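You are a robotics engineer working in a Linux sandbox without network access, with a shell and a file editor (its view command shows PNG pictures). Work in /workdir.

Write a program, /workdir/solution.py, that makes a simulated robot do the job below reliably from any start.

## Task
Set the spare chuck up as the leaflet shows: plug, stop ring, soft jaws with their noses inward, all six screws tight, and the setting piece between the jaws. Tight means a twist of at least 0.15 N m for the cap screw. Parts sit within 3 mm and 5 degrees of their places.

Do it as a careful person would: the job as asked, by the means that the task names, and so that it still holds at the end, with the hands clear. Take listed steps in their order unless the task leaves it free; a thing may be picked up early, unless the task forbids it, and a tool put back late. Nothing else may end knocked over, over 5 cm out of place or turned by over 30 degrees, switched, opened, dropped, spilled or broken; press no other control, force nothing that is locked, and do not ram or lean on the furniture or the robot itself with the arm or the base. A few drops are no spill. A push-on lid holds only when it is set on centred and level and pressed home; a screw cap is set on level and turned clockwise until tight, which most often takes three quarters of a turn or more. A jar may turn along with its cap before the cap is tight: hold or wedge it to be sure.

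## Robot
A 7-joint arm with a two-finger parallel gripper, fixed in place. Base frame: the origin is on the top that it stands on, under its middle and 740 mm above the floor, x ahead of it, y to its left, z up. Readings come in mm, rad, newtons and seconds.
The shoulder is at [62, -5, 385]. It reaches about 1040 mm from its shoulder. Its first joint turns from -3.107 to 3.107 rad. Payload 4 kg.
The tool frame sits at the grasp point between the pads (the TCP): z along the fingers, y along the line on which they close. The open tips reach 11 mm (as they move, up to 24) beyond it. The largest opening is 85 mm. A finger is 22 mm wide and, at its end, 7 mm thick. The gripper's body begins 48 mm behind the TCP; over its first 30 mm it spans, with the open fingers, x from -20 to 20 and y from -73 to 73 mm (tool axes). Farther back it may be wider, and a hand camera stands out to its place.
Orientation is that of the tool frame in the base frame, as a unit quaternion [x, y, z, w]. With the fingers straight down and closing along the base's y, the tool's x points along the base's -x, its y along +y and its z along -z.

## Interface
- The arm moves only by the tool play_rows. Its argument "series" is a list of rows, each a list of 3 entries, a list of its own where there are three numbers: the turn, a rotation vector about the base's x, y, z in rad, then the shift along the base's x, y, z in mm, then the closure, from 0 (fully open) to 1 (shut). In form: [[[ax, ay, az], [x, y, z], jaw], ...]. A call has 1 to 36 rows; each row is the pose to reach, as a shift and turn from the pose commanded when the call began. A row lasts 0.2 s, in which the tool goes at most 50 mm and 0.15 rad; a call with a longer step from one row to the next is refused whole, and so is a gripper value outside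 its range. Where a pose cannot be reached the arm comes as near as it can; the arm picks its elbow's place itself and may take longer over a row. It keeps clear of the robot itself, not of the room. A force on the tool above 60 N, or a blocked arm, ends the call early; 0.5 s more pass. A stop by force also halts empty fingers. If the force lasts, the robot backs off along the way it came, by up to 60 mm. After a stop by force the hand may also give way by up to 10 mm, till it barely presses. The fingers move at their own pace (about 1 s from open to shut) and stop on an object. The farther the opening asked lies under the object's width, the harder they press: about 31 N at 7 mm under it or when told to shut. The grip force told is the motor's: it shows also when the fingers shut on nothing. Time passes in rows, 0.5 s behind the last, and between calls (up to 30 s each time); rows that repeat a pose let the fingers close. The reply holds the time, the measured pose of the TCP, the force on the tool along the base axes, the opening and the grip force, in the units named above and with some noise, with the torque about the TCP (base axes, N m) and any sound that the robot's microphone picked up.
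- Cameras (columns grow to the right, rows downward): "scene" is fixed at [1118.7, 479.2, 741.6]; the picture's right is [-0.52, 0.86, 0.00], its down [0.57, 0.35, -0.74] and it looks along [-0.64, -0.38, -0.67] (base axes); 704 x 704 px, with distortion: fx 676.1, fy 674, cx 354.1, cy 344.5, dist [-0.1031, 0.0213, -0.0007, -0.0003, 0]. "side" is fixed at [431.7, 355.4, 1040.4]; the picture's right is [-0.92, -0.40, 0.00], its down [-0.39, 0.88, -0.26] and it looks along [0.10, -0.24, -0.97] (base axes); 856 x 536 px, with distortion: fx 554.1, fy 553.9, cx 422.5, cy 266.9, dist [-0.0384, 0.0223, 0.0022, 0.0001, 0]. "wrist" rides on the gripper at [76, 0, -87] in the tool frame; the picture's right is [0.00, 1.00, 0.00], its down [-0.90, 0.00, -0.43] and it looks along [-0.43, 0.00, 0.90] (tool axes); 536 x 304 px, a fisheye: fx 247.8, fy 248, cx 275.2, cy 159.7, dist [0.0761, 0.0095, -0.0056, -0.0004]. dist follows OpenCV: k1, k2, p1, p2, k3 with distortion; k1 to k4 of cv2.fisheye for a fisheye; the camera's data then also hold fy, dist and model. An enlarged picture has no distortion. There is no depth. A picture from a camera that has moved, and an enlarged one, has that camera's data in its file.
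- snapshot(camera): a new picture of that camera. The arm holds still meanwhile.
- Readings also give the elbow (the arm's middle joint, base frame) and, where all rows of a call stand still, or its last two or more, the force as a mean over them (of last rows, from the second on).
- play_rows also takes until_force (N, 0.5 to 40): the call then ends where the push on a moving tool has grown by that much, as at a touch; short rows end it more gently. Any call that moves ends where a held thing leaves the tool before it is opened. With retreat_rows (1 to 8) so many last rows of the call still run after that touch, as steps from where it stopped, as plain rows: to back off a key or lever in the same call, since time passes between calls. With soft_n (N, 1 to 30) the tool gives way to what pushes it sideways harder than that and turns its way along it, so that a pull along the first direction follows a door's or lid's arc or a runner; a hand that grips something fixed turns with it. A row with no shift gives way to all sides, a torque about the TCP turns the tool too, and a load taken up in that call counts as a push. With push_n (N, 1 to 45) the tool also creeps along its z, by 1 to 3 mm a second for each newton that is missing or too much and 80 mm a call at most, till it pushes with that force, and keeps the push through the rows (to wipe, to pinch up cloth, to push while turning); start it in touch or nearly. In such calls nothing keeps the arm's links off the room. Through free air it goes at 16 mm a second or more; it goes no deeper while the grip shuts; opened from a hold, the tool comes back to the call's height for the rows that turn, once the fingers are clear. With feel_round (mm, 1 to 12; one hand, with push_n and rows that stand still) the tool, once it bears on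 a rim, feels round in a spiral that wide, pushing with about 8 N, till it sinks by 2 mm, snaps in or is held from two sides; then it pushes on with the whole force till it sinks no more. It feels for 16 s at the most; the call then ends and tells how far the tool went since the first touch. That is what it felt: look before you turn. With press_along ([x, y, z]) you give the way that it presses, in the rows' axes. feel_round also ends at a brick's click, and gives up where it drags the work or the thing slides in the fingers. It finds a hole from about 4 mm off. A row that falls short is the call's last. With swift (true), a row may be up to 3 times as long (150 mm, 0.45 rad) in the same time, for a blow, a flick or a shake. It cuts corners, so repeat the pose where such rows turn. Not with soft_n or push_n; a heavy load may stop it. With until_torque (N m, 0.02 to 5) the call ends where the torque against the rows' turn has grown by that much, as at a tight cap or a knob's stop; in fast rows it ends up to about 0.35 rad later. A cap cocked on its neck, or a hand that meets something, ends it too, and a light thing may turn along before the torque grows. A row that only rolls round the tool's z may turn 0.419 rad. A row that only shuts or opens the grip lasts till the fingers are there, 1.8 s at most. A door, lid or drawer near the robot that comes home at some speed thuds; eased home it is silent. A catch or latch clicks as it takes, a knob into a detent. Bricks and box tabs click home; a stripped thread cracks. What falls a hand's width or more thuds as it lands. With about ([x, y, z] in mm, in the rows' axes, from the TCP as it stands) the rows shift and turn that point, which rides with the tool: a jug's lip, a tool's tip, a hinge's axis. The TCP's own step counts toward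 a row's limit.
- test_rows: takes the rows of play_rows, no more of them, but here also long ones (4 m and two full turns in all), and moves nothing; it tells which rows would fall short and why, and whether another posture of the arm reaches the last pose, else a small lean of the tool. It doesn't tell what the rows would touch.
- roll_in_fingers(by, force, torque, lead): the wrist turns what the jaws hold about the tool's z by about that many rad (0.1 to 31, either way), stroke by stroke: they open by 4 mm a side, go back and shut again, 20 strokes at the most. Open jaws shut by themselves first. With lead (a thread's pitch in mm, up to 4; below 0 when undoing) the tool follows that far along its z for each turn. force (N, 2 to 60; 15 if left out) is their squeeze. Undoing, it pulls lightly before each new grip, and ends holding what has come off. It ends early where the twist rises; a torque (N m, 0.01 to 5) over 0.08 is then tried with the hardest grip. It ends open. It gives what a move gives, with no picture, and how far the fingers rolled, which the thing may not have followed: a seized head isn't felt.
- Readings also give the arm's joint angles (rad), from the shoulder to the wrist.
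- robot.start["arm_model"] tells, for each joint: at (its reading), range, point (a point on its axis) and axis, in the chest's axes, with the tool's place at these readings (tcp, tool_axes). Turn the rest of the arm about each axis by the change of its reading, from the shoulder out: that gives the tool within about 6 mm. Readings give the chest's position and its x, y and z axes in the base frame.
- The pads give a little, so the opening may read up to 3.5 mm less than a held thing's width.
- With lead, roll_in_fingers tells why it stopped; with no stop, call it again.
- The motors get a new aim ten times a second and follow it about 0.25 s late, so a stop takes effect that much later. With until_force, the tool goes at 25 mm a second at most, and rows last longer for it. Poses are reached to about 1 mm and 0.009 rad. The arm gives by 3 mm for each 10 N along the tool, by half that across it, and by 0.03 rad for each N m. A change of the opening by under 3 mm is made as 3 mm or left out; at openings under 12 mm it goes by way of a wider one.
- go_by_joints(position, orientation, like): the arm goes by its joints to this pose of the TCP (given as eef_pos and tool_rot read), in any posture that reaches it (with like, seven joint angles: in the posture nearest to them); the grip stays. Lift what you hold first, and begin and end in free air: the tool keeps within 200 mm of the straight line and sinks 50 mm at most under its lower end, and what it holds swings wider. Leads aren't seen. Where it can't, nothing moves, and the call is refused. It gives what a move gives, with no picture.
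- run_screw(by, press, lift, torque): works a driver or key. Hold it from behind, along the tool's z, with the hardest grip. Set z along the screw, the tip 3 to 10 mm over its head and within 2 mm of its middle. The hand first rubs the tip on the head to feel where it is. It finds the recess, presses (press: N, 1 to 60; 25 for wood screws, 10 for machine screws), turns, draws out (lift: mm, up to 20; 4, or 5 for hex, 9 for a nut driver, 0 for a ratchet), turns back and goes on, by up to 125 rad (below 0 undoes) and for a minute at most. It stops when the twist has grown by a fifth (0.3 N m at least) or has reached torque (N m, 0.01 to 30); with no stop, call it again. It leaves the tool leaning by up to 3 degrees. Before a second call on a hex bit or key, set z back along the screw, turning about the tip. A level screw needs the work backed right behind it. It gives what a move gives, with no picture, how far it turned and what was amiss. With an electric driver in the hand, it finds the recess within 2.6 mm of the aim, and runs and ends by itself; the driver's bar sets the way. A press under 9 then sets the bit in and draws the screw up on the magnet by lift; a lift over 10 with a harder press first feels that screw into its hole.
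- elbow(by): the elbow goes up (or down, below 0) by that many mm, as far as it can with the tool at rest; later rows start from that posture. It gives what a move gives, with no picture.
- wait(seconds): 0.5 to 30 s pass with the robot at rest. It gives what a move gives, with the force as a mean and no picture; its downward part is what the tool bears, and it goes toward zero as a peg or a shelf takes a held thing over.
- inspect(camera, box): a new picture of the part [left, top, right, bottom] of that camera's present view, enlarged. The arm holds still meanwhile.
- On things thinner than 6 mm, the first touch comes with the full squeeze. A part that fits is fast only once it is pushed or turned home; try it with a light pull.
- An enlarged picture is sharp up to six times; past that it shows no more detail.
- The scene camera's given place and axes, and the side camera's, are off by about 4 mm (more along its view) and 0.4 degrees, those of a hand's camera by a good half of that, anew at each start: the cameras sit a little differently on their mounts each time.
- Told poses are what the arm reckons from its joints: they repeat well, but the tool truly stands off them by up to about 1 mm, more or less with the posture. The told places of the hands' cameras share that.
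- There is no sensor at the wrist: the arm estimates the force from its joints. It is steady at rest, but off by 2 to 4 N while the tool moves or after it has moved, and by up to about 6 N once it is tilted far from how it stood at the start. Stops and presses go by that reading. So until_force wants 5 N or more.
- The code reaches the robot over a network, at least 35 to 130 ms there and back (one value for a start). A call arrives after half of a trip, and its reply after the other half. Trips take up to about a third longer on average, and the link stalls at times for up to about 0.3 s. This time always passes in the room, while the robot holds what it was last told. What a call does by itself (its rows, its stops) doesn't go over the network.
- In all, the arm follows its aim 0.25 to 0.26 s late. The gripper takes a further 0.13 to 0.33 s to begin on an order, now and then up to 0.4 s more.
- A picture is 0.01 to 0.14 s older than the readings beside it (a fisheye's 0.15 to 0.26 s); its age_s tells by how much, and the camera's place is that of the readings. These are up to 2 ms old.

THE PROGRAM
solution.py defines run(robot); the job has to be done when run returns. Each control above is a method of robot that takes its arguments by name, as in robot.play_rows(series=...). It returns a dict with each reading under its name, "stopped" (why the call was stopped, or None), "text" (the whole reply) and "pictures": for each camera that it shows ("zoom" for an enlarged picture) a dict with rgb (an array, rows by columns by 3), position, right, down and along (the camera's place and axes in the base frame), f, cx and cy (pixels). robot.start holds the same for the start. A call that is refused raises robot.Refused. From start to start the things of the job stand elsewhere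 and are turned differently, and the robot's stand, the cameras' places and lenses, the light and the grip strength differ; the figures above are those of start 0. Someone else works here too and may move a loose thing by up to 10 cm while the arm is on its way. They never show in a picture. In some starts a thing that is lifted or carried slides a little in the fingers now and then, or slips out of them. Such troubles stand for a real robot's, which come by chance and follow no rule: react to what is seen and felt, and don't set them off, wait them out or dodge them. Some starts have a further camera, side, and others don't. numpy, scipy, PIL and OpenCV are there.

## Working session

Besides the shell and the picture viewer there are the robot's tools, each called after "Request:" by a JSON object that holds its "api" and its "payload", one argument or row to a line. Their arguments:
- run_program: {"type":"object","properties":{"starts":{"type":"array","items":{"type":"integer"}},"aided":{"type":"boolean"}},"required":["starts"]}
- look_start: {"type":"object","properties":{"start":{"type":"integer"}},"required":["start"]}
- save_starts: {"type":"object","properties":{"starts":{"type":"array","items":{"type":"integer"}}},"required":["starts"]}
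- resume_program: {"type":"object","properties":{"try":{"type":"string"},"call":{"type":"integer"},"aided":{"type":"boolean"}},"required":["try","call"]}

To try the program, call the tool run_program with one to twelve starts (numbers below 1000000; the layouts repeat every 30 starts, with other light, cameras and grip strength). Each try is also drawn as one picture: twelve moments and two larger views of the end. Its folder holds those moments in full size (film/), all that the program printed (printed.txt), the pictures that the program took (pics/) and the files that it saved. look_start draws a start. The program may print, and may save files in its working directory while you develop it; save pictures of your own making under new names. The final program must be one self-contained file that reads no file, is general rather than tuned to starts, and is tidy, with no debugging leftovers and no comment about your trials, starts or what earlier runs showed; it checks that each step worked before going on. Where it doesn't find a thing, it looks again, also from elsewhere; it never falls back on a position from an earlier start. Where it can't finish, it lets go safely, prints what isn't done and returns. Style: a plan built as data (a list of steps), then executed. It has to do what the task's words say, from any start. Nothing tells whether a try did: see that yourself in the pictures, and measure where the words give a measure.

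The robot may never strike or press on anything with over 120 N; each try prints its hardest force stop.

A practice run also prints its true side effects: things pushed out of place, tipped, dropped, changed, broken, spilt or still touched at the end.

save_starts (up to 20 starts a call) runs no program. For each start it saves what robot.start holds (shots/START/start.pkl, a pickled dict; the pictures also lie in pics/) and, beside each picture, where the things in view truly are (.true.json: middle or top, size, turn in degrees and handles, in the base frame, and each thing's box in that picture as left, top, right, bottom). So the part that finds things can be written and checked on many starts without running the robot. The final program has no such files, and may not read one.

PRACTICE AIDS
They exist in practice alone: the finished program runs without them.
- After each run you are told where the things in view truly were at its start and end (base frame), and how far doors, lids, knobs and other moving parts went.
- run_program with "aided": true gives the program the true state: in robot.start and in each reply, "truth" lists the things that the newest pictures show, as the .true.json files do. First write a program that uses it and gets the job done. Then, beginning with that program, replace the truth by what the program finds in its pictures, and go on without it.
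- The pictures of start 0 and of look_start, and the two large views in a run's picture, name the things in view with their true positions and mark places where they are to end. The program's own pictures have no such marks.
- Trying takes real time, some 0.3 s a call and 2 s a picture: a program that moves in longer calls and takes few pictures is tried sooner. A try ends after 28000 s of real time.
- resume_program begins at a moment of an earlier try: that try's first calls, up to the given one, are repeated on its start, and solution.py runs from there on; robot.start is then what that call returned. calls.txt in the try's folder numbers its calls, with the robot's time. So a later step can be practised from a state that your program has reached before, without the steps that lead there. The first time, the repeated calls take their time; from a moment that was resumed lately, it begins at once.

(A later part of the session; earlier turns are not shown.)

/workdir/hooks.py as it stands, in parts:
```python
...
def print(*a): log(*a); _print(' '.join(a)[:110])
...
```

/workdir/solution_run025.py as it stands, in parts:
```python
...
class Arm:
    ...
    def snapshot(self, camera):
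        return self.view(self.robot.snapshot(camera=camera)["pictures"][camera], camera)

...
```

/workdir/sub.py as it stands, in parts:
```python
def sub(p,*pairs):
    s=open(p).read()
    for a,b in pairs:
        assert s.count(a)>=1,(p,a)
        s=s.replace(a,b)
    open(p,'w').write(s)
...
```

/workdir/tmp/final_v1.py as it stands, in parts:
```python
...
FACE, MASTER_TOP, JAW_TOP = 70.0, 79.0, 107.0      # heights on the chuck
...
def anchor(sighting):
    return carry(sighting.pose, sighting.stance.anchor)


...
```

View /workdir/runs/049_start1208/film.png

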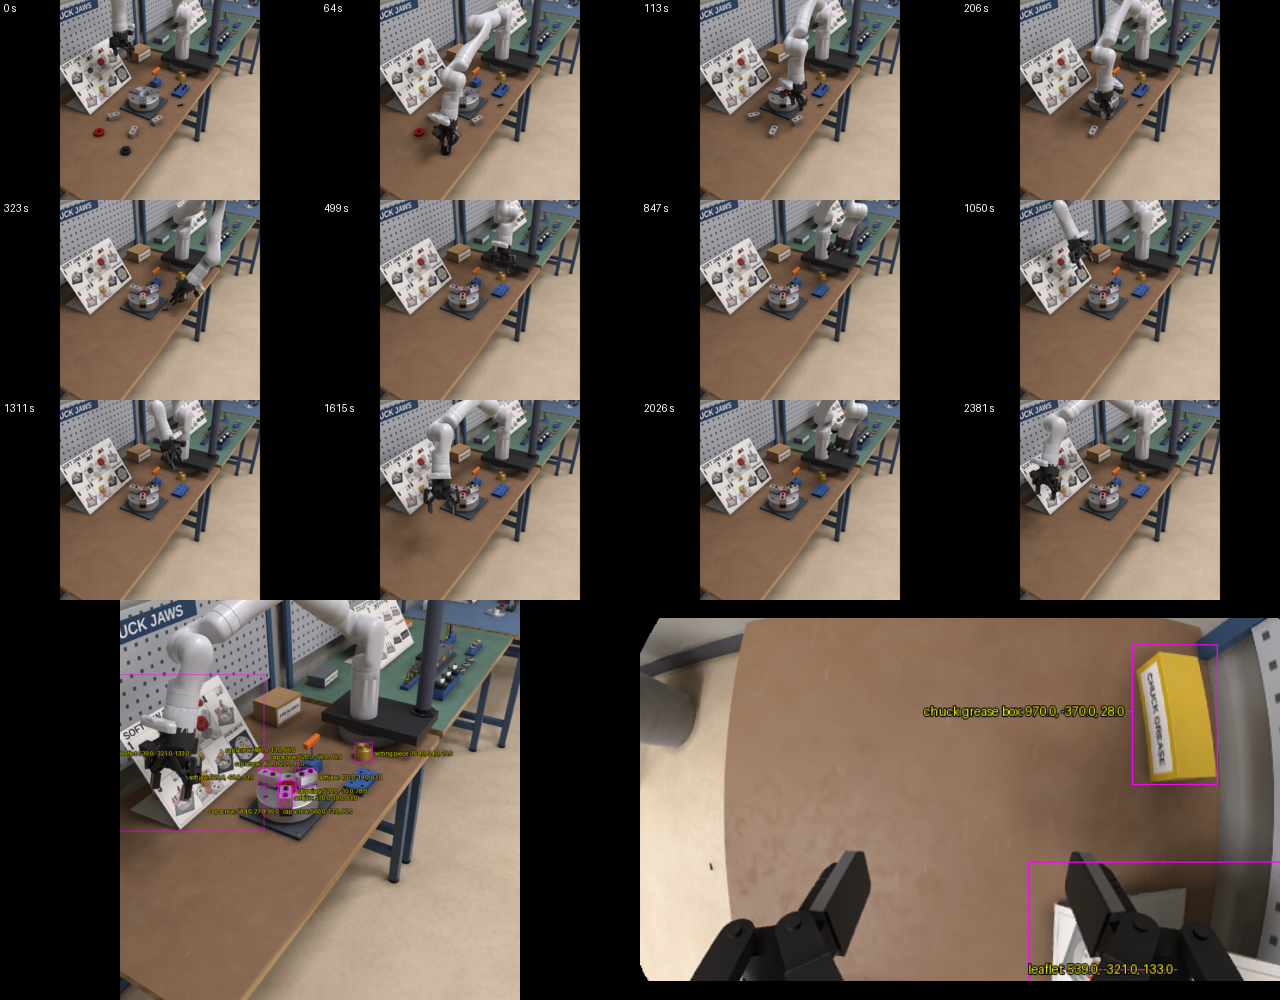

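```bash
cd /workdir && awk '$2>215 && $2<345' runs/049_start1208/calls.txt | awk '{printf "%s:%s:%s  ", $1,$2,$4} END{print ""}'; ls runs/049_start1208/pics | sed -n 1,200p | grep -v json | tr '\n' ' ' | cut -c1-1500
```

```text
103:216.2:play_rows  104:217.4:play_rows  105:217.5:inspect  106:225.3:go_by_joints  107:226.6:play_rows  108:227.8:play_rows  109:227.8:inspect  110:230.8:play_rows  111:232.1:play_rows  112:233.4:play_rows  113:234.6:play_rows  114:239.8:go_by_joints  115:241.7:go_by_joints  116:242.7:play_rows  117:244.3:go_by_joints  118:245.2:play_rows  119:245.3:inspect  120:246.9:play_rows  121:248.2:play_rows  122:250.1:play_rows  123:251.2:play_rows  124:251.3:inspect  125:258.1:go_by_joints  126:259.3:play_rows  127:260.4:play_rows  128:260.5:inspect  129:263.4:play_rows  130:264.5:play_rows  131:265.6:play_rows  132:266.9:play_rows  133:268.7:go_by_joints  134:269.8:wait  135:271.1:play_rows  136:273.2:go_by_joints  137:275.0:play_rows  138:275.0:inspect  139:276.6:inspect  140:284.3:go_by_joints  141:286.0:play_rows  142:286.1:inspect  143:289.7:play_rows  144:291.1:play_rows  145:292.2:play_rows  146:293.6:play_rows  147:296.8:go_by_joints  148:298.8:go_by_joints  149:300.7:go_by_joints  150:301.6:play_rows  151:304.7:go_by_joints  152:306.0:go_by_joints  153:307.0:wait  154:308.4:play_rows  155:310.5:go_by_joints  156:312.3:play_rows  157:312.4:inspect  158:313.8:inspect  159:320.2:go_by_joints  160:321.4:play_rows  161:322.9:play_rows  162:322.9:inspect  163:327.6:play_rows  164:328.8:play_rows  165:329.9:play_rows  166:331.3:play_rows  167:334.1:go_by_joints  168:336.1:go_by_joints  169:338.0:go_by_joints  170:339.1:play_rows  171:341.7:go_by_joints  172:343.6:go_by_joints  173:344.8:play_rows  174:344.8:inspect  
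000_scene.png 000_side.png 000_wrist.png 004_zoom.png 008_zoom.png 012_zoom.png 016_zoom.png 020_zoom.png 021_zoom.png 025_zoom.png 026_zoom.png 030_zoom.png 043_zoom.png 049_zoom.png 053_zoom.png 064_zoom.png 070_zoom.png 075_zoom.png 085_zoom.png 086_zoom.png 090_zoom.png 102_zoom.png 108_zoom.png 113_zoom.png 124_zoom.png 130_zoom.png 134_zoom.png 146_zoom.png 151_zoom.png 156_zoom.png 167_zoom.png 168_zoom.png 171_zoom.png 188_zoom.png 189_zoom.png 194_zoom.png 207_zoom.png 217_zoom.png 226_zoom.png 232_zoom.png 235_zoom.png 244_zoom.png 250_zoom.png 253_zoom.png 262_zoom.png 268_zoom.png 271_zoom.png 280_zoom.png 286_zoom.png 289_zoom.png 298_zoom.png 304_zoom.png 308_zoom.png 311_zoom.png 312_zoom.png 313_zoom.png 314_zoom.png 315_zoom.png 316_zoom.png 317_zoom.png 318_zoom.png 319_zoom.png 320_zoom.png 321_zoom.png 322_zoom.png 324_zoom.png 325_zoom.png 328_zoom.png 329_zoom.png 330_zoom.png 331_zoom.png 332_zoom.png 334_zoom.png 335_zoom.png 336_zoom.png 340_zoom.png 343_zoom.png 344_zoom.png 345_zoom.png 346_zoom.png 347_zoom.png 348_zoom.png 349_zoom.png 351_zoom.png 354_zoom.png 358_zoom.png 359_zoom.png 360_zoom.png 361_zoom.png 362_zoom.png 363_zoom.png 364_zoom.png 365_zoom.png 370_zoom.png 373_zoom.png 374_zoom.png 375_zoom.png 376_zoom.png 377_zoom.png 378_zoom.png 
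```

```bash
cd /workdir && cat src/g_handling.py
```

```text
# ---------------------------------------------------------------- handling

Load = namedtuple("Load", "stance hold")
OFFSETS = 0.9 * np.array([0 * X, X, -X, Y, -Y, 2 * X, -2 * X])


class Mover:
    """Moves the hand and its load over the bench."""

    def __init__(self, robot):
        self.arm = Arm(robot)
        self.home = self.arm.aim
        self.bench = Bench(level(*self.home[:2, 3], 0))
        self.load = None
        self.astray = None                         # the last known place of a thing that has gone missing

    @property
    def held(self):
        """The pose of what the fingers hold."""
        return self.arm.tool @ inverse(self.load.hold.tool)

    def correct_hold(self, tool):
        """Takes in that the tool has this pose in the frame of the held thing."""
        self.load = self.load._replace(hold=self.load.hold._replace(tool=tool))

    def check_grip(self):
        if self.load and self.arm.opening < self.load.hold.width - 4:
            (stance, hold), self.astray, self.load = self.load, carry(self.held, self.load.stance.anchor), None
            self.arm.grip(hold.width + 7)
            raise Slip(f"the {stance.name} slipped out of the fingers")

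    def expect_free(self, stopped):
        """Checks that a move met nothing and lost nothing."""
        if stopped:
            self.arm.rest()
        self.check_grip()
        if stopped:
            raise Trouble(f"the arm was stopped: {stopped}")

    def outline(self):
        """Points all over the hand and its load, in the tool frame."""
        points = hand_points(self.arm.opening)
        if self.load:
            points = np.vstack([points, carry(inverse(self.load.hold.tool), self.load.stance.shape.points[::3])])
        return points

    def raised(self, tool, height, nearly=False):
        """The pose drawn back until the hand and its load are at that height, or None if that cannot be done.

        With `nearly` it will do if the arm comes as near to it as it can.
        """
        points, bodies, linkage = self.outline(), self.bench.obstacles(), self.arm.linkage
        rise = height - carry(tool, points)[:, 2].min()
        if rise <= 2 or nearly:
            return tool if rise <= 2 else shifted(tool, rise * Z)
        inward = unit((linkage.shoulder - tool[:3, 3]) * (1, 1, 0))
        room = min(clearance(carry(tool, points), bodies) - 1, 5)
        for way in (Z, -tool[:3, 2], Z + 0.5 * inward, Z - 0.5 * inward):
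            path = [shifted(tool, share * rise * way / max(way[2], 0.3)) for share in (0.25, 0.5, 0.75, 1)]
            if all(linkage.posture(step) is not None and clearance(carry(step, points), bodies) > room for step in path):
                return path[-1]
        return None

    def free_between(self, first, last):
        """Whether a move from one set of joint angles to another keeps clear of everything."""
        points, bodies, linkage = self.outline(), self.bench.obstacles(), self.arm.linkage
        least = min(POLE_GAP, linkage.pole_gap(*linkage.links(first)[:2])) - 10
        for joints in np.linspace(first, last, 6 + int(25 * np.abs(last - first).max())):
            hand = carry(linkage.forward(joints), points)
            if hand[:, 2].min() < 44 or clearance(hand, bodies) < 10 or linkage.pole_gap(*linkage.links(joints)[:2]) < least:
                return False
        return True

    def ways(self, goal):
        """Ways to a pose or to one over it, the lowest and plainest first: where to rise to, and where to go from there."""
        halts = [pose(carry(self.bench.frame, (0, 60, 280)), hand_axes(yaw * DEG)) for yaw in range(0, 360, 60)]
        for nearly, between_ends in itertools.product((False, True), ([[]], [[halt] for halt in halts])):
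            for height in (0, CARRYING_HEIGHT, 70, 100, 128, 150, 180, 230, 290, 350):
                start, end = self.raised(self.arm.aim, height, nearly), self.raised(goal, height)
                if start is not None and end is not None:
                    yield from ((start, [*halt, end]) for halt in between_ends)

    def cross(self, goal):
        """Goes to a pose, or to one over it, no higher than it takes to pass what stands between; tells whether it could."""
        arm = self.arm
        for start, poses in self.ways(goal):
            postures = [arm.linkage.posture(tool) for tool in poses]
            if all(joints is not None for joints in postures) and all(
                    map(self.free_between, [arm.linkage.follow(arm.joints, start), *postures], postures)):
                if start is not arm.aim:
                    self.expect_free(arm.move(start))
                for tool, joints in zip(poses, postures):
                    self.expect_free(arm.swing_to(tool, joints))
                return True
        return False

    def travel(self, goal):
        if not self.cross(goal):
            raise Trouble("there is no free way for the hand")
        if gap(self.arm.aim, goal)[0] > 0.01:
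            self.expect_free(self.arm.move(goal, rests=1))

    def skimming(self, tool):
        """The pose over or under this one at which the hand and its load are at carrying height."""
        return shifted(tool, (CARRYING_HEIGHT - carry(tool, self.outline())[:, 2].min()) * Z)

    def turn_in_stages(self, goal):
        """Carries a load most of the way to a pose in low stages, if one sweep of the joints would make it sag or swing wide."""
        arm, (stance, hold), joints = self.arm, self.load, self.arm.linkage.posture(goal)
        if joints is None:
            return
        tools = [arm.linkage.forward(stage) for stage in np.linspace(arm.joints, joints, 5)]
        lows = [carry(tool, self.outline())[:, 2].min() for tool in tools]
        middles = np.array([carry(tool @ inverse(hold.tool), stance.shape.middle) for tool in tools]) * (1, 1, 0)
        strays = middles[1:-1] - sweep(middles[0], middles[-1], arm.linkage.shoulder, (0.25, 0.5, 0.75))
        if min(lows) < min(lows[0], lows[-1]) - 30 or np.linalg.norm(strays, axis=1).max() > 70:
            for tool, stray in zip(tools[1:-1], strays):
                self.cross(self.skimming(shifted(tool, -stray)))

    def bring(self, goal):
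        """Travels with a load, low and over bare bench as far as may be, so that it would land flat if it slipped."""
        arm, (stance, hold) = self.arm, self.load
        middle = carry(inverse(hold.tool), stance.shape.middle)
        start, end = carry(arm.aim, middle), carry(goal, middle)
        if np.linalg.norm((end - start)[:2]) > 80 and carry(self.held, stance.shape.corners)[:, 2].min() < 80:
            tallness = np.ptp(carry(goal @ inverse(hold.tool), stance.shape.corners)[:, 2])
            for place in self.bench.route(start, end, stance.half.max(), tallness, arm.linkage):
                halt = self.skimming(shifted(goal, (place - end) * (1, 1, 0)))
                if arm.linkage.posture(halt, spare=15) is not None:
                    self.turn_in_stages(halt)
                    self.cross(halt)
        self.turn_in_stages(goal)
        self.travel(goal)

    def overlook(self, point, distance):
        """A wide picture of the bench round a point, from the hand's camera; None if the arm cannot get there."""
        arm, bodies, options = self.arm, self.bench.obstacles(), []
        for tilt, yaw in itertools.product((25, 10, 40, -5), range(0, 360, 30)):
            camera = pose(axes=hand_axes(yaw * DEG, tilt * DEG)) @ arm.mount
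            tool = pose(point - distance * camera[:3, 2], camera[:3, :3]) @ inverse(arm.mount)
            joints = arm.linkage.posture(tool, spare=15)
            if joints is not None and clearance(carry(tool, hand_points(85)), bodies, 25) >= 25:
                options.append((np.abs(joints - arm.joints).max() + abs(tilt - 25) / 10, tool))
        for _, tool in sorted(options, key=lambda option: option[0])[:12:4]:
            with contextlib.suppress(Trouble):
                self.travel(tool)
                arm.grip(85)
                return arm.look(point, 0.65 * distance)
        return None


class Handler(Mover):
    """Finds, takes and sets down things."""

    def __init__(self, robot):
        super().__init__(robot)
        self.missing = {}                          # for each name, the last places where such a thing was lost
        self.hemmed_in = []                        # sightings that the hand cannot get at just now
        self.tried = []                            # poses for a grip or a push that were aimed at since the last thing was fitted

    def close_look(self, sighting):
        return self.arm.look(carry(sighting.pose, sighting.stance.shape.middle), sighting.stance.shape.radius + 18)

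    def search(self, name, point, distance):
        """Looks round a point from above and notes the thing if it is there, however it lies."""
        bench, bodies = self.bench, self.bench.bodies()
        point = np.array([*point[:2], min(terrain(point, bodies), FACE)])
        wide = self.overlook(point, distance)
        if wide is None:
            return
        for hole in bench.free_holes(name):
            if np.linalg.norm((anchor(hole) - point)[:2]) < 90:
                fit = pin_down(self.close_look(hole), hole.stance, footing(hole.stance, hole.pose), 5, bodies)
                if fit.quality > SURE_FIT:
                    bench.note(Sighting(hole.stance, fit.pose, 1 + fit.quality))
                    return
        peaks = [peak for stance in stances_of(name) for peak in edge_peaks(wide, stance, point, 0.6 * distance, bodies)]
        tried, best = [], Sighting(None, None, FAIR_FIT)
        for peak in sorted(peaks, key=lambda peak: np.linalg.norm((anchor(peak) - point)[:2]) / 1500 - peak.score):
            if len(tried) == 7 or best.score > SURE_FIT + 0.1:
                break
            if bench.is_news(wide, peak) and all(np.linalg.norm((anchor(peak) - other)[:2]) > 16 for other in tried):
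                tried.append(anchor(peak))
                view = self.close_look(peak)
                found = identify(view, peak, bodies)
                found = found._replace(score=found.score - 0.12 * bench.doubts(found) * (found.score < SURE_FIT + 0.1))
                if found.score > best.score and bench.is_news(view, found):
                    best = found
        if best.stance:
            bench.note(best._replace(score=1 + best.score, fallen=True))

    def lookouts(self, name):
        """Points from which to look for a thing: where one was lost, its holder, then all over the bench."""
        lost = self.missing.get(name, [])[::-1] + [anchor(hole) for hole in self.bench.free_holes(name)[:1]]
        spread = [carry(self.bench.frame, (x, y, 0)) for x in (0, 170, -170, 340, -340) for y in (130, -100)]
        return lost + sorted(spread, key=lambda point: min((np.linalg.norm(point - place) for place in lost), default=0))

    def dislodge(self, sighting):
        """Pushes a thing that the fingers cannot get round into the open."""
        arm = self.arm
        push = choose_push(arm.linkage, sighting, self.bench.obstacles(without=[sighting]), self.tried)
        if push:
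            start, end = push
            self.tried.append(start)
            arm.grip(0)
            self.travel(backed(start, STAND_OFF))
            self.bench.forget(sighting)
            if not arm.feel_to(start):
                arm.feel_to(end, force=10)
            self.astray = anchor(sighting) + (arm.tool - start)[:3, 3]
            self.expect_free(arm.move(backed(arm.aim, STAND_OFF)))

    def candidates(self, name):
        """Sightings of the thing, for as long as more can be found; one that has gone astray is sought first."""
        lookouts, pushes, self.hemmed_in = self.lookouts(name), 3, []
        while True:
            if self.astray is not None:
                point, self.astray = self.astray, None
                self.missing[name] = [place for place in self.missing.get(name, []) if np.linalg.norm(place - point) > 60] + [point]
                self.search(name, point, 280)
            known = [seen for seen in self.bench.known(name) if not among(seen, self.hemmed_in)]
            if known:
                yield known[0]
            elif self.hemmed_in and pushes:
                pushes -= 1
                self.dislodge(self.hemmed_in.pop(0))
            elif lookouts:
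                self.search(name, lookouts.pop(0), 340)
            else:
                return

    def disown(self, sighting):
        """Takes in that the thing is not as it was sighted."""
        self.bench.mistakes.append(sighting)
        self.astray = anchor(sighting)

    def examine(self, sighting):
        """A close look at a sighting, which is corrected, or dropped if the thing is not there."""
        stance, view = sighting.stance, self.close_look(sighting)
        self.bench.forget(sighting)
        bodies, fallen = self.bench.bodies(), sighting.fallen or stance in TOPPLED
        fit = pin_down(view, stance, footing(stance, sighting.pose), min(stance.half.min() + 1, 14), bodies)
        hovers = stance in TOPPLED and abs(daylight(stance.shape, fit.pose, bodies)) > 2
        found = Sighting(stance, fit.pose, 0.0 if hovers else fit.quality)
        if found.score < 0.85 if fallen else FAIR_FIT < found.score < SURE_FIT:
            found = max(found, identify(view, sighting, bodies), key=lambda seen: seen.score + 0.05 * (seen is found))
        if found.score < FAIR_FIT or not self.bench.is_news(view, found):
            self.disown(sighting)
            return None
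        found = found._replace(score=1 + found.score, fallen=fallen)
        self.bench.note(found)
        return found

    def plan_hold(self, sighting, seat, failed):
        """The thing's pose, a hold on it and the most direct target that the hold serves, or None."""
        arm, bench, bodies = self.arm, self.bench, self.bench.obstacles(without=[sighting])

        def leads_on(target):
            there = Sighting(target.stance, target.place, 0)
            return choose_hold(arm.linkage, there, bench.advances(there, seat, arm.linkage), bodies, arm.aim) is not None

        direct, indirect = bench.advances(sighting, seat, arm.linkage), filter(leads_on, bench.clearings(sighting, arm.linkage))
        uncertain = sighting.stance.quarters and (bench.doubts(sighting) or anchor(sighting)[2] > FACE)
        targets = itertools.chain(indirect, direct) if uncertain else itertools.chain(direct, indirect)
        return (choose_hold(arm.linkage, sighting, targets, bodies, arm.aim, failed)
                or choose_hold(arm.linkage, sighting, bench.open_places(sighting, arm.linkage), bodies, arm.aim, failed, makeshift=True))

    def approach(self, sighting, seat):
        """Brings the open hand over a thing. Gives its exact sighting, a hold and the target served, or None."""
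        arm, failed = self.arm, self.tried
        for looks in range(5):
            plan = self.plan_hold(sighting, seat, failed)
            if plan is None:
                self.hemmed_in.append(sighting)
                return None
            place, hold, target = plan
            stand_off, self.tried = backed(place @ hold.tool, STAND_OFF), [*failed, place @ hold.tool]
            distance, angle = gap(arm.aim, stand_off)
            if looks and distance < 20 * looks and angle < 20 * DEG:
                self.bench.forget(sighting)
                return sighting._replace(pose=place), hold, target
            self.travel(stand_off)
            arm.grip(hold.opening)
            sighting = self.examine(sighting)
            if sighting is None:
                return None
        self.bench.forget(sighting)
        return None

    def take(self, sighting, hold):
        arm, stance = self.arm, sighting.stance
        tool = sighting.pose @ hold.tool
        if abs(arm.opening - hold.opening) > 3:
            arm.grip(hold.opening)
        if gap(arm.aim, backed(tool, STAND_OFF))[1] > 3 * DEG:
            self.expect_free(arm.move(backed(tool, STAND_OFF)))
        touched = arm.feel_to(backed(tool, 32), tool)
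        if not touched:
            arm.grip(0)
        if touched or not -3.5 < arm.opening - hold.width < 2:
            arm.grip(hold.opening)
            arm.move(backed(tool, STAND_OFF))
            self.disown(sighting)
            raise Trouble(f"the fingers did not get hold of the {stance.name}")
        self.load = Load(stance, hold._replace(tool=hold.tool @ pose((inverse(tool) @ arm.tool)[:3, 3] * (1, 0, 1))))
        lowest = carry(sighting.pose, stance.shape.corners)[:, 2].min()
        self.expect_free(arm.move(shifted(tool, np.clip(CARRYING_HEIGHT - lowest, 25, 40) * Z), speed=75))

    def fetch(self, name, seat):
        """Gets a thing of that name into the fingers, held so that it can be put on the seat."""
        if self.load and best_variant(self.arm.linkage, seat, self.load.hold, self.bench.obstacles()) is not None:
            return seat
        if self.load:
            self.put_aside()
        for sighting in itertools.islice(self.candidates(name), 12):
            found = self.approach(sighting, seat)
            if found:
                sighting, hold, target = found
                self.take(sighting, hold)
                if target.place is seat.place:
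                    return target
                self.bench.note(Sighting(target.stance, self.set_down(target), 2, True))
        raise NotFound(f"no {name} was found that the hand can take")

    def put_aside(self):
        """Sets what the fingers hold down on a free spot."""
        linkage, (stance, hold) = self.arm.linkage, self.load
        for spot, other in itertools.product(self.bench.free_spots(Sighting(stance, self.held, 0), linkage), stances_of(stance.name)):
            target = Seat(other, level(*spot) @ other.rest, 24, 6, 6, 8)
            if best_variant(linkage, target, hold, self.bench.obstacles()) is not None:
                self.bench.note(Sighting(other, self.set_down(target), 2, True))
                return

    def check_hold(self):
        """Measures how the thing lies in the fingers."""
        arm, stance = self.arm, self.load.stance
        view = arm.look(carry(self.held, stance.shape.middle), stance.shape.radius + 12)
        self.check_grip()
        fit, point = fit_in_fingers(view, stance.shape, self.held, arm.tool), carry(self.held, stance.anchor)
        if fit.quality > FAIR_FIT:
            turn = rotvec((fit.pose @ inverse(self.held))[:3, :3])
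            slide = likeliest_slide(view, point, carry(fit.pose, stance.anchor) - point, 45 / stance.shape.radius)
            place = shifted(turned(self.held, turn if np.linalg.norm(turn) > 2.5 * DEG else turn / 2, point), slide)
            self.correct_hold(inverse(place) @ arm.tool)

    def set_down(self, seat):
        """Puts what the fingers hold on the seat and lets go. Gives the pose meant."""
        arm, (stance, hold) = self.arm, self.load
        place = best_variant(arm.linkage, seat, hold, self.bench.obstacles())
        if place is None:
            raise Trouble(f"the {stance.name} is not held so that it can be set down")

        def over(height, offset=np.zeros(3)):
            tool = shifted(place, height * Z) @ self.load.hold.tool
            return shifted(tool, rot((heading(tool[:3, 1]) - np.pi / 2) * Z) @ offset)

        try:
            self.bring(over(seat.entry + 13))
            for offset in OFFSETS:
                if stance is not KEY_IN_STAND:
                    self.check_hold()
                if arm.linkage.posture(over(seat.drop), spare=-2) is None:
                    raise Trouble(f"the {stance.name} has turned in the fingers")
                self.expect_free(arm.move(over(seat.entry + 13, offset), over(seat.entry + 4, offset), speed=40, rests=1))
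                arm.feel_to(over(seat.drop or -2.5, offset), force=8, speed=15)
                self.check_grip()
                if (self.held - place)[2, 3] < seat.drop + seat.play:
                    break
                self.expect_free(arm.move(over(seat.entry + 13, offset), rests=1))
            else:
                raise Trouble(f"the {stance.name} does not go into its place")
        except Slip:
            if np.linalg.norm((self.astray - carry(place, stance.anchor))[:2]) > 15:
                raise
        self.load = self.astray = None
        arm.grip(hold.width + 7)
        self.expect_free(arm.move(shifted(arm.aim, STAND_OFF * Z), rests=1))
        return place

    def confirm(self, seat, place):
        """Checks that a thing that was set down sits in its place; if it does not, it counts as loose again."""
        arm, shape, bodies = self.arm, seat.stance.shape, self.bench.bodies()
        for lift in (0, 25):
            if lift:
                self.expect_free(arm.move(shifted(arm.aim, lift * Z)))
                arm.grip(85)
            view = self.close_look(Sighting(seat.stance, place, 1))
            guesses = [place, *best_guesses(view, shape, [place], grid(X, Y, 5, 0.7), 1.0, [*view.screens, *bodies])]
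            fit = best_fit(refine(view, shape, guess, NEARLY_LEVEL, screens=bodies) for guess in guesses)
            miss, ray = (fit.pose - place)[:3, 3], unit(place[:3, 3] - view.eye)
            near = np.linalg.norm(miss - 0.6 * (miss @ ray) * ray) < seat.play
            upright = angle_between(fit.pose[:3, 2], Z) < 3 * DEG and not (shape is SCREW and shank_shows(view, place, bodies))
            if fit.quality > FAIR_FIT and near and upright:
                self.bench.fitted.append(Sighting(seat.stance, place, 2))
                self.tried = []
                return
        self.bench.note(Sighting(seat.stance, place, 2, True))
        raise Trouble(f"the {seat.stance.name} does not sit in its place")
```

```bash
cd /workdir && cat > solution.py <<'EOF'
import numpy as np
def run(robot):
    s = robot.start
    print({k: s.get(k) for k in ("time_s", "eef_pos", "tool_rot", "grip_width")})
    print(s["text"][-400:])
    for i in range(6):
        r = robot.snapshot(camera="scene")
        print(r.get("time_s"), [np.round(t.get("middle", t.get("top")), 0).tolist() for t in r.get("truth", []) if "screw" in str(t.get("name"))])
EOF
```

```text
(no output)
```

Request:
{"api": "resume_program", "payload": {
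  "try": "049_start1208",
  "call": 133,
  "aided": true
}}

```text
start 1208: the program crashed; ended at 269 s after 1 calls; force stops 0; side effects: jaw screw on the floor; picture: runs/050_start1208/film.png
truly, at the start (base frame, mm): bore plug middle [856.0, 107.0, 15.0], turned 5.0 degrees; stop ring middle [826.0, -80.0, 8.0], turned 25.0 degrees; setting piece middle [164.0, 54.0, 20.0], turned 1.0 degrees; soft jaw middle [611.0, 130.0, 14.0], turned -20.0 degrees; soft jaw middle [742.0, 71.0, 14.0], turned -166.0 degrees; soft jaw middle [695.0, -87.0, 14.0], turned -40.0 degrees; cap screw middle [426.0, 173.0, 5.0], turned 19.0 degrees; cap screw middle [305.0, 133.0, 23.0], turned 0.0 degrees; cap screw middle [273.0, 133.0, 23.0], turned 0.0 degrees; cap screw middle [337.0, 97.0, 23.0], turned 0.0 degrees; cap screw middle [305.0, 97.0, 23.0], turned 0.0 degrees; cap screw middle [273.0, 97.0, 23.0], turned 0.0 degrees; leaflet middle [539.0, -321.0, 133.0], turned -178.0 degrees; t-handle hex key middle [320.0, -50.0, 64.0], turned 180.0 degrees
truly, at the end (base frame, mm): bore plug middle [520.0, -10.0, 69.0], turned 4.0 degrees; stop ring middle [520.0, -10.0, 78.0], turned 7.0 degrees; setting piece middle [164.0, 54.0, 20.0], turned 1.0 degrees; soft jaw middle [570.0, 19.0, 93.0], turned 30.0 degrees; soft jaw middle [520.0, -68.0, 93.0], turned -90.0 degrees; soft jaw middle [470.0, 19.0, 93.0], turned 150.0 degrees; cap screw middle [426.0, 173.0, 5.0], turned 19.0 degrees; cap screw middle [305.0, 133.0, 23.0], turned 0.0 degrees; cap screw middle [273.0, 133.0, 23.0], turned 0.0 degrees; cap screw middle [337.0, 97.0, 23.0], turned 0.0 degrees; cap screw middle [305.0, 97.0, 23.0], turned 0.0 degrees; cap screw middle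 [404.0, 312.0, -220.0], turned 31.0 degrees; t-handle hex key middle [320.0, -50.0, 64.0], turned 180.0 degrees
{'time_s': 268.7, 'eef_pos': [379.2, 146.4, 118.9], 'tool_rot': [0.999, 0.009, -0.051, 0.0], 'grip_width': 0.0}
]
tool_rot: [0.999, 0.009, -0.051, 0.0]
force: [0.0, -0.4, -0.4]
moment: [0.05, -0.14, 0.11]
grip_width: 0.0
gripper_force: 19.2
joint angles: [0.396, 0.663, 0.003, 2.08, -0.084, 0.496, -0.3]
elbow: [301.0, 95.2, 717.1]
chest position: [-0.0, 0.1, 384.8]
chest axes: [[1.0, 0.0, 0.0], [0.0, 1.0, 0.0], [0.0, 0.0, 1.0]]
stopped: the held thing left the tool; the commanded pose is now the measured one
AttributeError: 'NoneType' object has no attribute 'rint'

The above exception was the direct cause of the following exception:

Traceback (most recent call last):
  File "solution.py", line 8, in run
    print(r.get("time_s"), [np.round(t.get("middle", t.get("top")), 0).tolist() for t in r.get("truth", []) if "screw" in str(t.get("name"))])
                            ~~~~~~~~^^^^^^^^^^^^^^^^^^^^^^^^^^^^^^^^^^
TypeError: loop of ufunc does not support argument 0 of type NoneType which has no callable rint method
```

```bash
cd /workdir && cp tmp/final_v1.py solution.py && grep -n "def known" -A14 src/f_planning.py && grep -n "def route" -A32 src/f_planning.py && grep -n -E "BLOCK|CARRYING_HEIGHT =|FRONT|BENCH|SCREW =" src/b_things.py src/f_planning.py src/e_finding.py | cut -c1-220; grep -n "put in screw 1" -A22 runs/048_start503/log.txt | cut -c1-150; grep -n "put in screw 6" -A22 runs/048_start503/log.txt | cut -c1-150
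```

```text
211:    def known(self, name):
212-        """The sightings of things with this name: first what lies in the way on the chuck, then the surest."""
213-        return sorted((seen for seen in self.loose if seen.stance.name == name), key=lambda seen: (anchor(seen)[2] < FACE, -seen.score))
214-
215-    def on_bench(self, point):
216-        x, y, _ = carry(inverse(self.frame), point)
217-        return abs(x) < 520 and -245 < y < 270
218-
219-    def is_news(self, view, sighting):
220-        """Whether a sighting lies on the bench, and not on the line of sight of a like thing that is known already."""
221-        point = anchor(sighting)
222-        return self.on_bench(point) and all(
223-            np.linalg.norm(view.project(anchor(seen)) - view.project(point)) > seen.stance.half.min() * view.scale(point)
224-            for seen in self.fitted + self.loose if seen.stance.name == sighting.stance.name)
225-
297:    def route(self, start, end, radius, tallness, linkage):
298-        """Up to two places by which to carry a load, so that it is over bare bench for as much of the way as may be."""
299-        bodies, footprint = self.obstacles(), np.vstack([np.zeros(3), circle((0, 0, 0), radius, 6)[0]])
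300-
301-        def risk(first, last):
302-            count = max(1, int(np.linalg.norm(last - first) / 10))
303-            points = sweep(first, last, linkage.shoulder, (np.arange(count) + 0.5) / count)
304-            uneven = np.ptp(terrain(points[:, None] + footprint, bodies), axis=1)
305-            near_edge = carry(inverse(self.frame), points)[:, 1] + tallness / 2 > FRONT_MARGIN
306-            return (3 + np.minimum(uneven, 30) + 30 * near_edge).sum()
307-
308-        start, end = start * (1, 1, 0), end * (1, 1, 0)
309-        feet = [foot for reach in (80, 115, 150) for foot in circle(end, reach, 12)[0]
310-                if terrain(circle(foot, radius + 20, 16)[0], bodies).max() < 15]
311-        routes = [[foot] if not aside else [(start + foot) / 2 + aside * np.cross(Z, unit(foot - start)), foot]
312-                  for foot in feet for aside in (0, 45, -45, 90, -90)]
313-        return min([[], *routes], key=lambda route: 15 * len(route) + sum(map(risk, [start, *route], [*route, end]))
314-                   + (200 if not route and terrain(end, bodies) > CARRYING_HEIGHT else 0))
src/b_things.py:8:BLOCK_HOLES = [(x, y) for x in (-32, 0, 32) for y in (-18, 18)]
src/b_things.py:36:BLOCK = Shape([box((-57.8, -31.8, 0), (57.8, 31.8, 20))], spacing=3)
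src/b_things.py:37:BLOCK_MARGIN = Solid(box((-46, -35.8, 0), (46, 35.8, 14)))     # the fingers need this much room along the block's foot
src/b_things.py:43:SCREW = Shape([lathe((6.5, 25), (6.5, 32.7), sides=32), lathe((3, 0), (4, 1), (4, 25), sides=24)],
src/b_things.py:51:FRONT_MARGIN = 185.0                               # beyond this y, a thing that topples may go over the front edge
src/b_things.py:115:SCREW_BLOCK = Stance("screw block", BLOCK, "blue", 2)
src/b_things.py:118:SCREW_IN_BLOCK = Stance("screw", SCREW, "black", np.inf, [Grip((0, 0, 29.5), 13, 5, None)], floor=HOLE_FLOOR)
src/f_planning.py:5:CARRYING_HEIGHT = 52.0                             # of a load's underside: just over the loose parts
src/f_planning.py:245:            if other.score > 1 and one.stance.name != other.stance.name and one.stance in (KEY_IN_STAND, SCREW_IN_BLOCK):
src/f_planning.py:305:            near_edge = carry(inverse(self.frame), points)[:, 1] + tallness / 2 > FRONT_MARGIN
src/e_finding.py:5:BENCH_TINT = np.array([0.24, -0.26])               # log(red / green), log(blue / green)
src/e_finding.py:18:    for tint in BENCH_TINT + CASTS:
src/e_finding.py:26:    return BENCH_TINT, np.log(95)
src/e_finding.py:94:    if stance is SCREW_IN_BLOCK and fit.quality < SURE_FIT:
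147:== put in screw 1  (call 106, t 214, wall 296)
148-  plan SCREW_IN_BLOCK w13 [275.   97.9  56. ] yaw-165 tilt6 -> SCREW_IN_BLOCK [560.  13.  78.] drop7 cpu0.5
149-    #107 t219.1 go_b [279.5  98.9 151.9] yaw-165 tilt6 e[-0.1 -0.2  0. ] F[0.3, 1.0, 1.0] Mz0.09 w36.7 g0 q3,7[-0.  -0.1]  
150-    #108 t220.2 play3 [279.5  99.2 100.2] yaw-165 tilt6 e[-0.1  0.1 -0.5] F[0.0, -0.3, -0.6] Mz0.07 w36.7 g0 q3,7[-0.  -0.1]  
151-    #109 t221.4 play1 [279.5  99.2 100.2] yaw-165 tilt6 e[-0.1  0.1 -0.5] F[0.1, -0.3, -0.7] Mz0.07 w21.6 g0 q3,7[-0.  -0.1]  
152-  o037 examine SCREW q0.82 at [273.23  97.13   6.01] rv[-0.  -0.   4.4] d[ 0.31 -0.16 -0.  ] dr[-0.  -0.   4.4] 
153-  plan SCREW_IN_BLOCK w13 [275.3  97.8  56. ] yaw-161 tilt6 -> SCREW_IN_BLOCK [560.  13.  78.] drop7 cpu0.2
154-    #111 t222.5 play1 [279.6  99.1 100.2] yaw-161 tilt6 e[-0.1 -0.3 -0.5] F[0.0, 0.3, 0.4] Mz0.12 w21.6 g0 q3,7[-0.  -0.1]  
155-    #112 t225.1 play10 [275.6  97.7  56.1] yaw-161 tilt6 e[ 0.3 -0.1  0.1] F[1.1, 0.2, 1.5] Mz0.09 w21.6 g0 q3,7[-0.  -0.1]  
156-    #113 t226.3 play1 [275.6  97.8  56. ] yaw-161 tilt6 e[ 0.3 -0.   0. ] F[1.0, 0.2, 1.5] Mz0.09 w12.8 g23 q3,7[-0.  -0.1]  
157-    #114 t227.5 play3 [275.3  97.6  96.2] yaw-161 tilt6 e[ 0.  -0.2  0.2] F[1.3, 1.5, -2.4] Mz0.09 w12.8 g23 q3,7[-0.  -0.1]  
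158-    #115 t228.7 play1 [275.2  97.7 120. ] yaw-161 tilt6 e[-0.1 -0.1  0. ] F[1.7, 2.6, -1.3] Mz0.10 w12.8 g23 q3,7[-0.  -0.1]  
159-    #116 t231.3 go_b [505.  113.3 119.3] yaw-180 tilt6 e[ 0.   0.3 -0.7] F[0.5, 1.7, 1.5] Mz0.02 w12.8 g23 q3,7[-0.  -0.2]  
160-    #117 t232.4 play2 [504.5 113.  177.7] yaw-180 tilt6 e[-0.5 -0.  -0.3] F[-0.3, 1.0, 1.8] Mz0.03 w12.8 g23 q3,7[-0.  -0.2]  
161-    #118 t233.7 go_b [562.3  13.1 177.3] yaw-180 tilt6 e[-0.2 -0.3 -0.7] F[0.7, 0.9, -0.7] Mz0.08 w12.8 g23 q3,7[ 0. -0.]  
162-    #119 t234.7 play2 [562.7  13.4 169.8] yaw-180 tilt6 e[ 0.2 -0.  -0.6] F[1.1, 0.3, -1.5] Mz0.10 w12.8 g23 q3,7[ 0. -0.]  
163-  o038 check_hold SCREW q0.75 at [558.3   13.51 118.1 ] rv[  0.4  -1.1 -14.9] d[-2.11 -0.01  1.95] dr[ 0.2  1.1 -0. ] 
164-    #121 t236.4 play4 [562.8  13.8 160.5] yaw-180 tilt6 e[-0.1  0.4  0.2] F[0.7, -0.3, 2.2] Mz0.07 w12.8 g22 q3,7[ 0. -0.]  
165-    #122 t238.7 play9 [562.9  13.1 134. ] yaw-180 tilt6 e[-0.  -0.3 -0.3] F[0.1, 1.8, 1.8] Mz0.17 w12.8 g22 q3,7[ 0. -0.]  
166-    #123 t239.9 play1 [562.8  13.1 133.9] yaw-180 tilt7 e[-0.1 -0.3 -0.4] F[0.1, 1.8, 2.0] Mz0.17 w20.0 g0 q3,7[ 0. -0.]  
167-    #124 t241.1 play3 [563.2  13.6 179.4] yaw-180 tilt6 e[0.3 0.2 0.1] F[1.3, 1.8, 0.7] Mz0.10 w20.0 g0 q3,7[ 0. -0.]  
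168-  o039 confirm SCREW q0.82 at [560.77  13.36  79.48] rv[ -0.1   0.6 -14.9] d[ 0.87 -0.03  1.12] dr[0.1 0.7 0. ] gap 1.3
169-== put in screw 2  (call 125, t 241, wall 333)
248:== put in screw 6  (call 192, t 335, wall 459)
249-  plan SCREW_IN_BLOCK w13 [336.9 133.3  54.9] yaw-180 tilt0 -> SCREW_IN_BLOCK [520. -84.  78.] drop7 cpu0.2
250-    #193 t338.1 go_b [336.  133.5 124.1] yaw-180 tilt-0 e[-0.9  0.2 -0.1] F[-0.5, 0.5, 0.1] Mz0.07 w20.0 g0 q3,7[ 0.  -0.4]  
251-    #194 t339.1 play2 [336.5 133.3  99.7] yaw-180 tilt-0 e[-0.4 -0.  -0.2] F[0.0, -0.2, -1.0] Mz0.10 w20.0 g0 q3,7[ 0.  -0.4]  
252-    #195 t340.3 play1 [336.5 133.3  99.8] yaw-180 tilt-0 e[-0.4 -0.  -0.1] F[0.0, -0.2, -1.0] Mz0.10 w23.2 g0 q3,7[ 0.  -0.4]  
253-  o052 examine SCREW q0.84 at [337.05 133.25   5.99] rv[-0.  -0.   0.5] d[ 0.14 -0.06  0.  ] dr[-0.  -0.   0.5] 
254-  plan SCREW_IN_BLOCK w13 [337.1 133.3  54.9] yaw-179 tilt-0 -> SCREW_IN_BLOCK [520. -84.  78.] drop7 cpu0.2
255-    #197 t343.2 play10 [336.7 133.7  54.7] yaw-180 tilt-0 e[-0.4  0.4 -0.2] F[0.8, 2.5, -0.1] Mz0.02 w23.2 g0 q3,7[ 0.  -0.4]  
256-    #198 t344.4 play1 [336.6 133.7  54.8] yaw-180 tilt-0 e[-0.5  0.4 -0.1] F[0.8, 2.6, 0.2] Mz0.02 w13.1 g23 q3,7[ 0.  -0.4]  
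257-    #199 t345.6 play3 [336.7 133.6  95.3] yaw-180 tilt-0 e[-0.4  0.3  0.4] F[1.1, 2.4, 0.2] Mz-0.05 w13.1 g23 q3,7[ 0.  -0.4]  
258-    #200 t347.9 go_b [408.2  -4.9 100.7] yaw-195 tilt-0 e[ 0.4 -0.4 -0.1] F[1.6, 0.2, 0.7] Mz0.05 w13.1 g22 q3,7[ 0.  -0.2]  
259-    #201 t350.0 go_b [ 389.6 -158.5  100.1] yaw-195 tilt-0 e[-0.4  0.  -0.7] F[0.0, 2.0, 1.5] Mz0.04 w13.1 g23 q3,7[0.  0.2]  
260-    #202 t351.2 play3 [ 389.9 -158.7  177.7] yaw-195 tilt-0 e[-0.1 -0.2  0.9] F[1.4, 0.4, 1.4] Mz0.09 w13.1 g22 q3,7[0.  0.2]  
261-    #203 t352.9 go_b [519.9 -82.9 176. ] yaw-195 tilt0 e[-0.   0.6 -0.8] F[0.3, 0.1, 0.1] Mz-0.02 w13.1 g23 q3,7[ 0.  -0.1]  
262-    #204 t353.8 play2 [519.7 -83.2 168.9] yaw-195 tilt-0 e[-0.2  0.3 -0.2] F[1.9, 0.2, 1.6] Mz-0.01 w13.1 g23 q3,7[ 0.  -0.1]  
263-  o053 check_hold SCREW q0.79 at [518.34 -83.33 118.26] rv[ -0.6  -0.4 -15.1] d[-1.91  0.34  1.83] dr[-0.6  0.4 -0. ] 
264-    #206 t355.5 play4 [519.9 -83.4 158.7] yaw-195 tilt-0 e[-0.3  0.2 -0.7] F[0.0, 1.1, -0.5] Mz0.02 w13.1 g23 q3,7[ 0.  -0.1]  
265-    #207 t357.9 play9 [520.3 -83.5 133.3] yaw-195 tilt-0 e[ 0.1  0.1 -0.1] F[2.3, 0.4, 1.0] Mz0.12 w13.1 g22 q3,7[ 0.  -0.1]  
266-    #208 t359.1 play1 [520.2 -83.8 133.3] yaw-195 tilt0 e[-0.  -0.2 -0.1] F[1.0, 1.4, 1.0] Mz0.07 w20.3 g0 q3,7[ 0. -0.]  
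267-    #209 t360.2 play3 [519.8 -83.7 178. ] yaw-195 tilt0 e[-0.4 -0.1 -0.4] F[0.7, 0.4, -1.9] Mz-0.06 w20.3 g0 q3,7[ 0.  -0.1]  
268-  o054 confirm SCREW q0.88 at [520.74 -83.77  78.89] rv[ -0.1   0.1 -15. ] d[ 0.39 -0.06  0.6 ] dr[-0.   0.2 -0.1] gap 0.7
269-== take the key  (call 210, t 360, wall 495)
270-  plan KEY_IN_STAND w18 [320.1 -49.9 114.3] yaw-180 tilt-0 -> KEY_IN_STAND [320. -50.   6.] drop0 cpu0.0
```

```bash
cd /workdir && PYTHONPATH=$PYTHONPATH:/workdir python - <<'EOF'
from sub import sub
sub('src/f_planning.py', ('''        """The sightings of things with this name: first what lies in the way on the chuck, then the surest."""
        return sorted((seen for seen in self.loose if seen.stance.name == name), key=lambda seen: (anchor(seen)[2] < FACE, -seen.score))
''', '''        """The sightings of things with this name: first what lies in the way on the chuck, then the surest.

        Of equally sure ones the nearest to the chuck comes first, so that it is not carried over the others.
        """
        def rank(seen):
            return anchor(seen)[2] < FACE, -seen.score, np.linalg.norm(anchor(seen) - self.frame[:3, 3])

        return sorted((seen for seen in self.loose if seen.stance.name == name), key=rank)
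'''))
EOF
./build.sh final && cp solution.py tmp/final_v2.py && diff tmp/final_v1.py tmp/final_v2.py
```

```text
2211 solution.py
1338,1339c1338,1345
<         """The sightings of things with this name: first what lies in the way on the chuck, then the surest."""
<         return sorted((seen for seen in self.loose if seen.stance.name == name), key=lambda seen: (anchor(seen)[2] < FACE, -seen.score))
---
>         """The sightings of things with this name: first what lies in the way on the chuck, then the surest.
> 
>         Of equally sure ones the nearest to the chuck comes first, so that it is not carried over the others.
>         """
>         def rank(seen):
>             return anchor(seen)[2] < FACE, -seen.score, np.linalg.norm(anchor(seen) - self.frame[:3, 3])
> 
>         return sorted((seen for seen in self.loose if seen.stance.name == name), key=rank)
```

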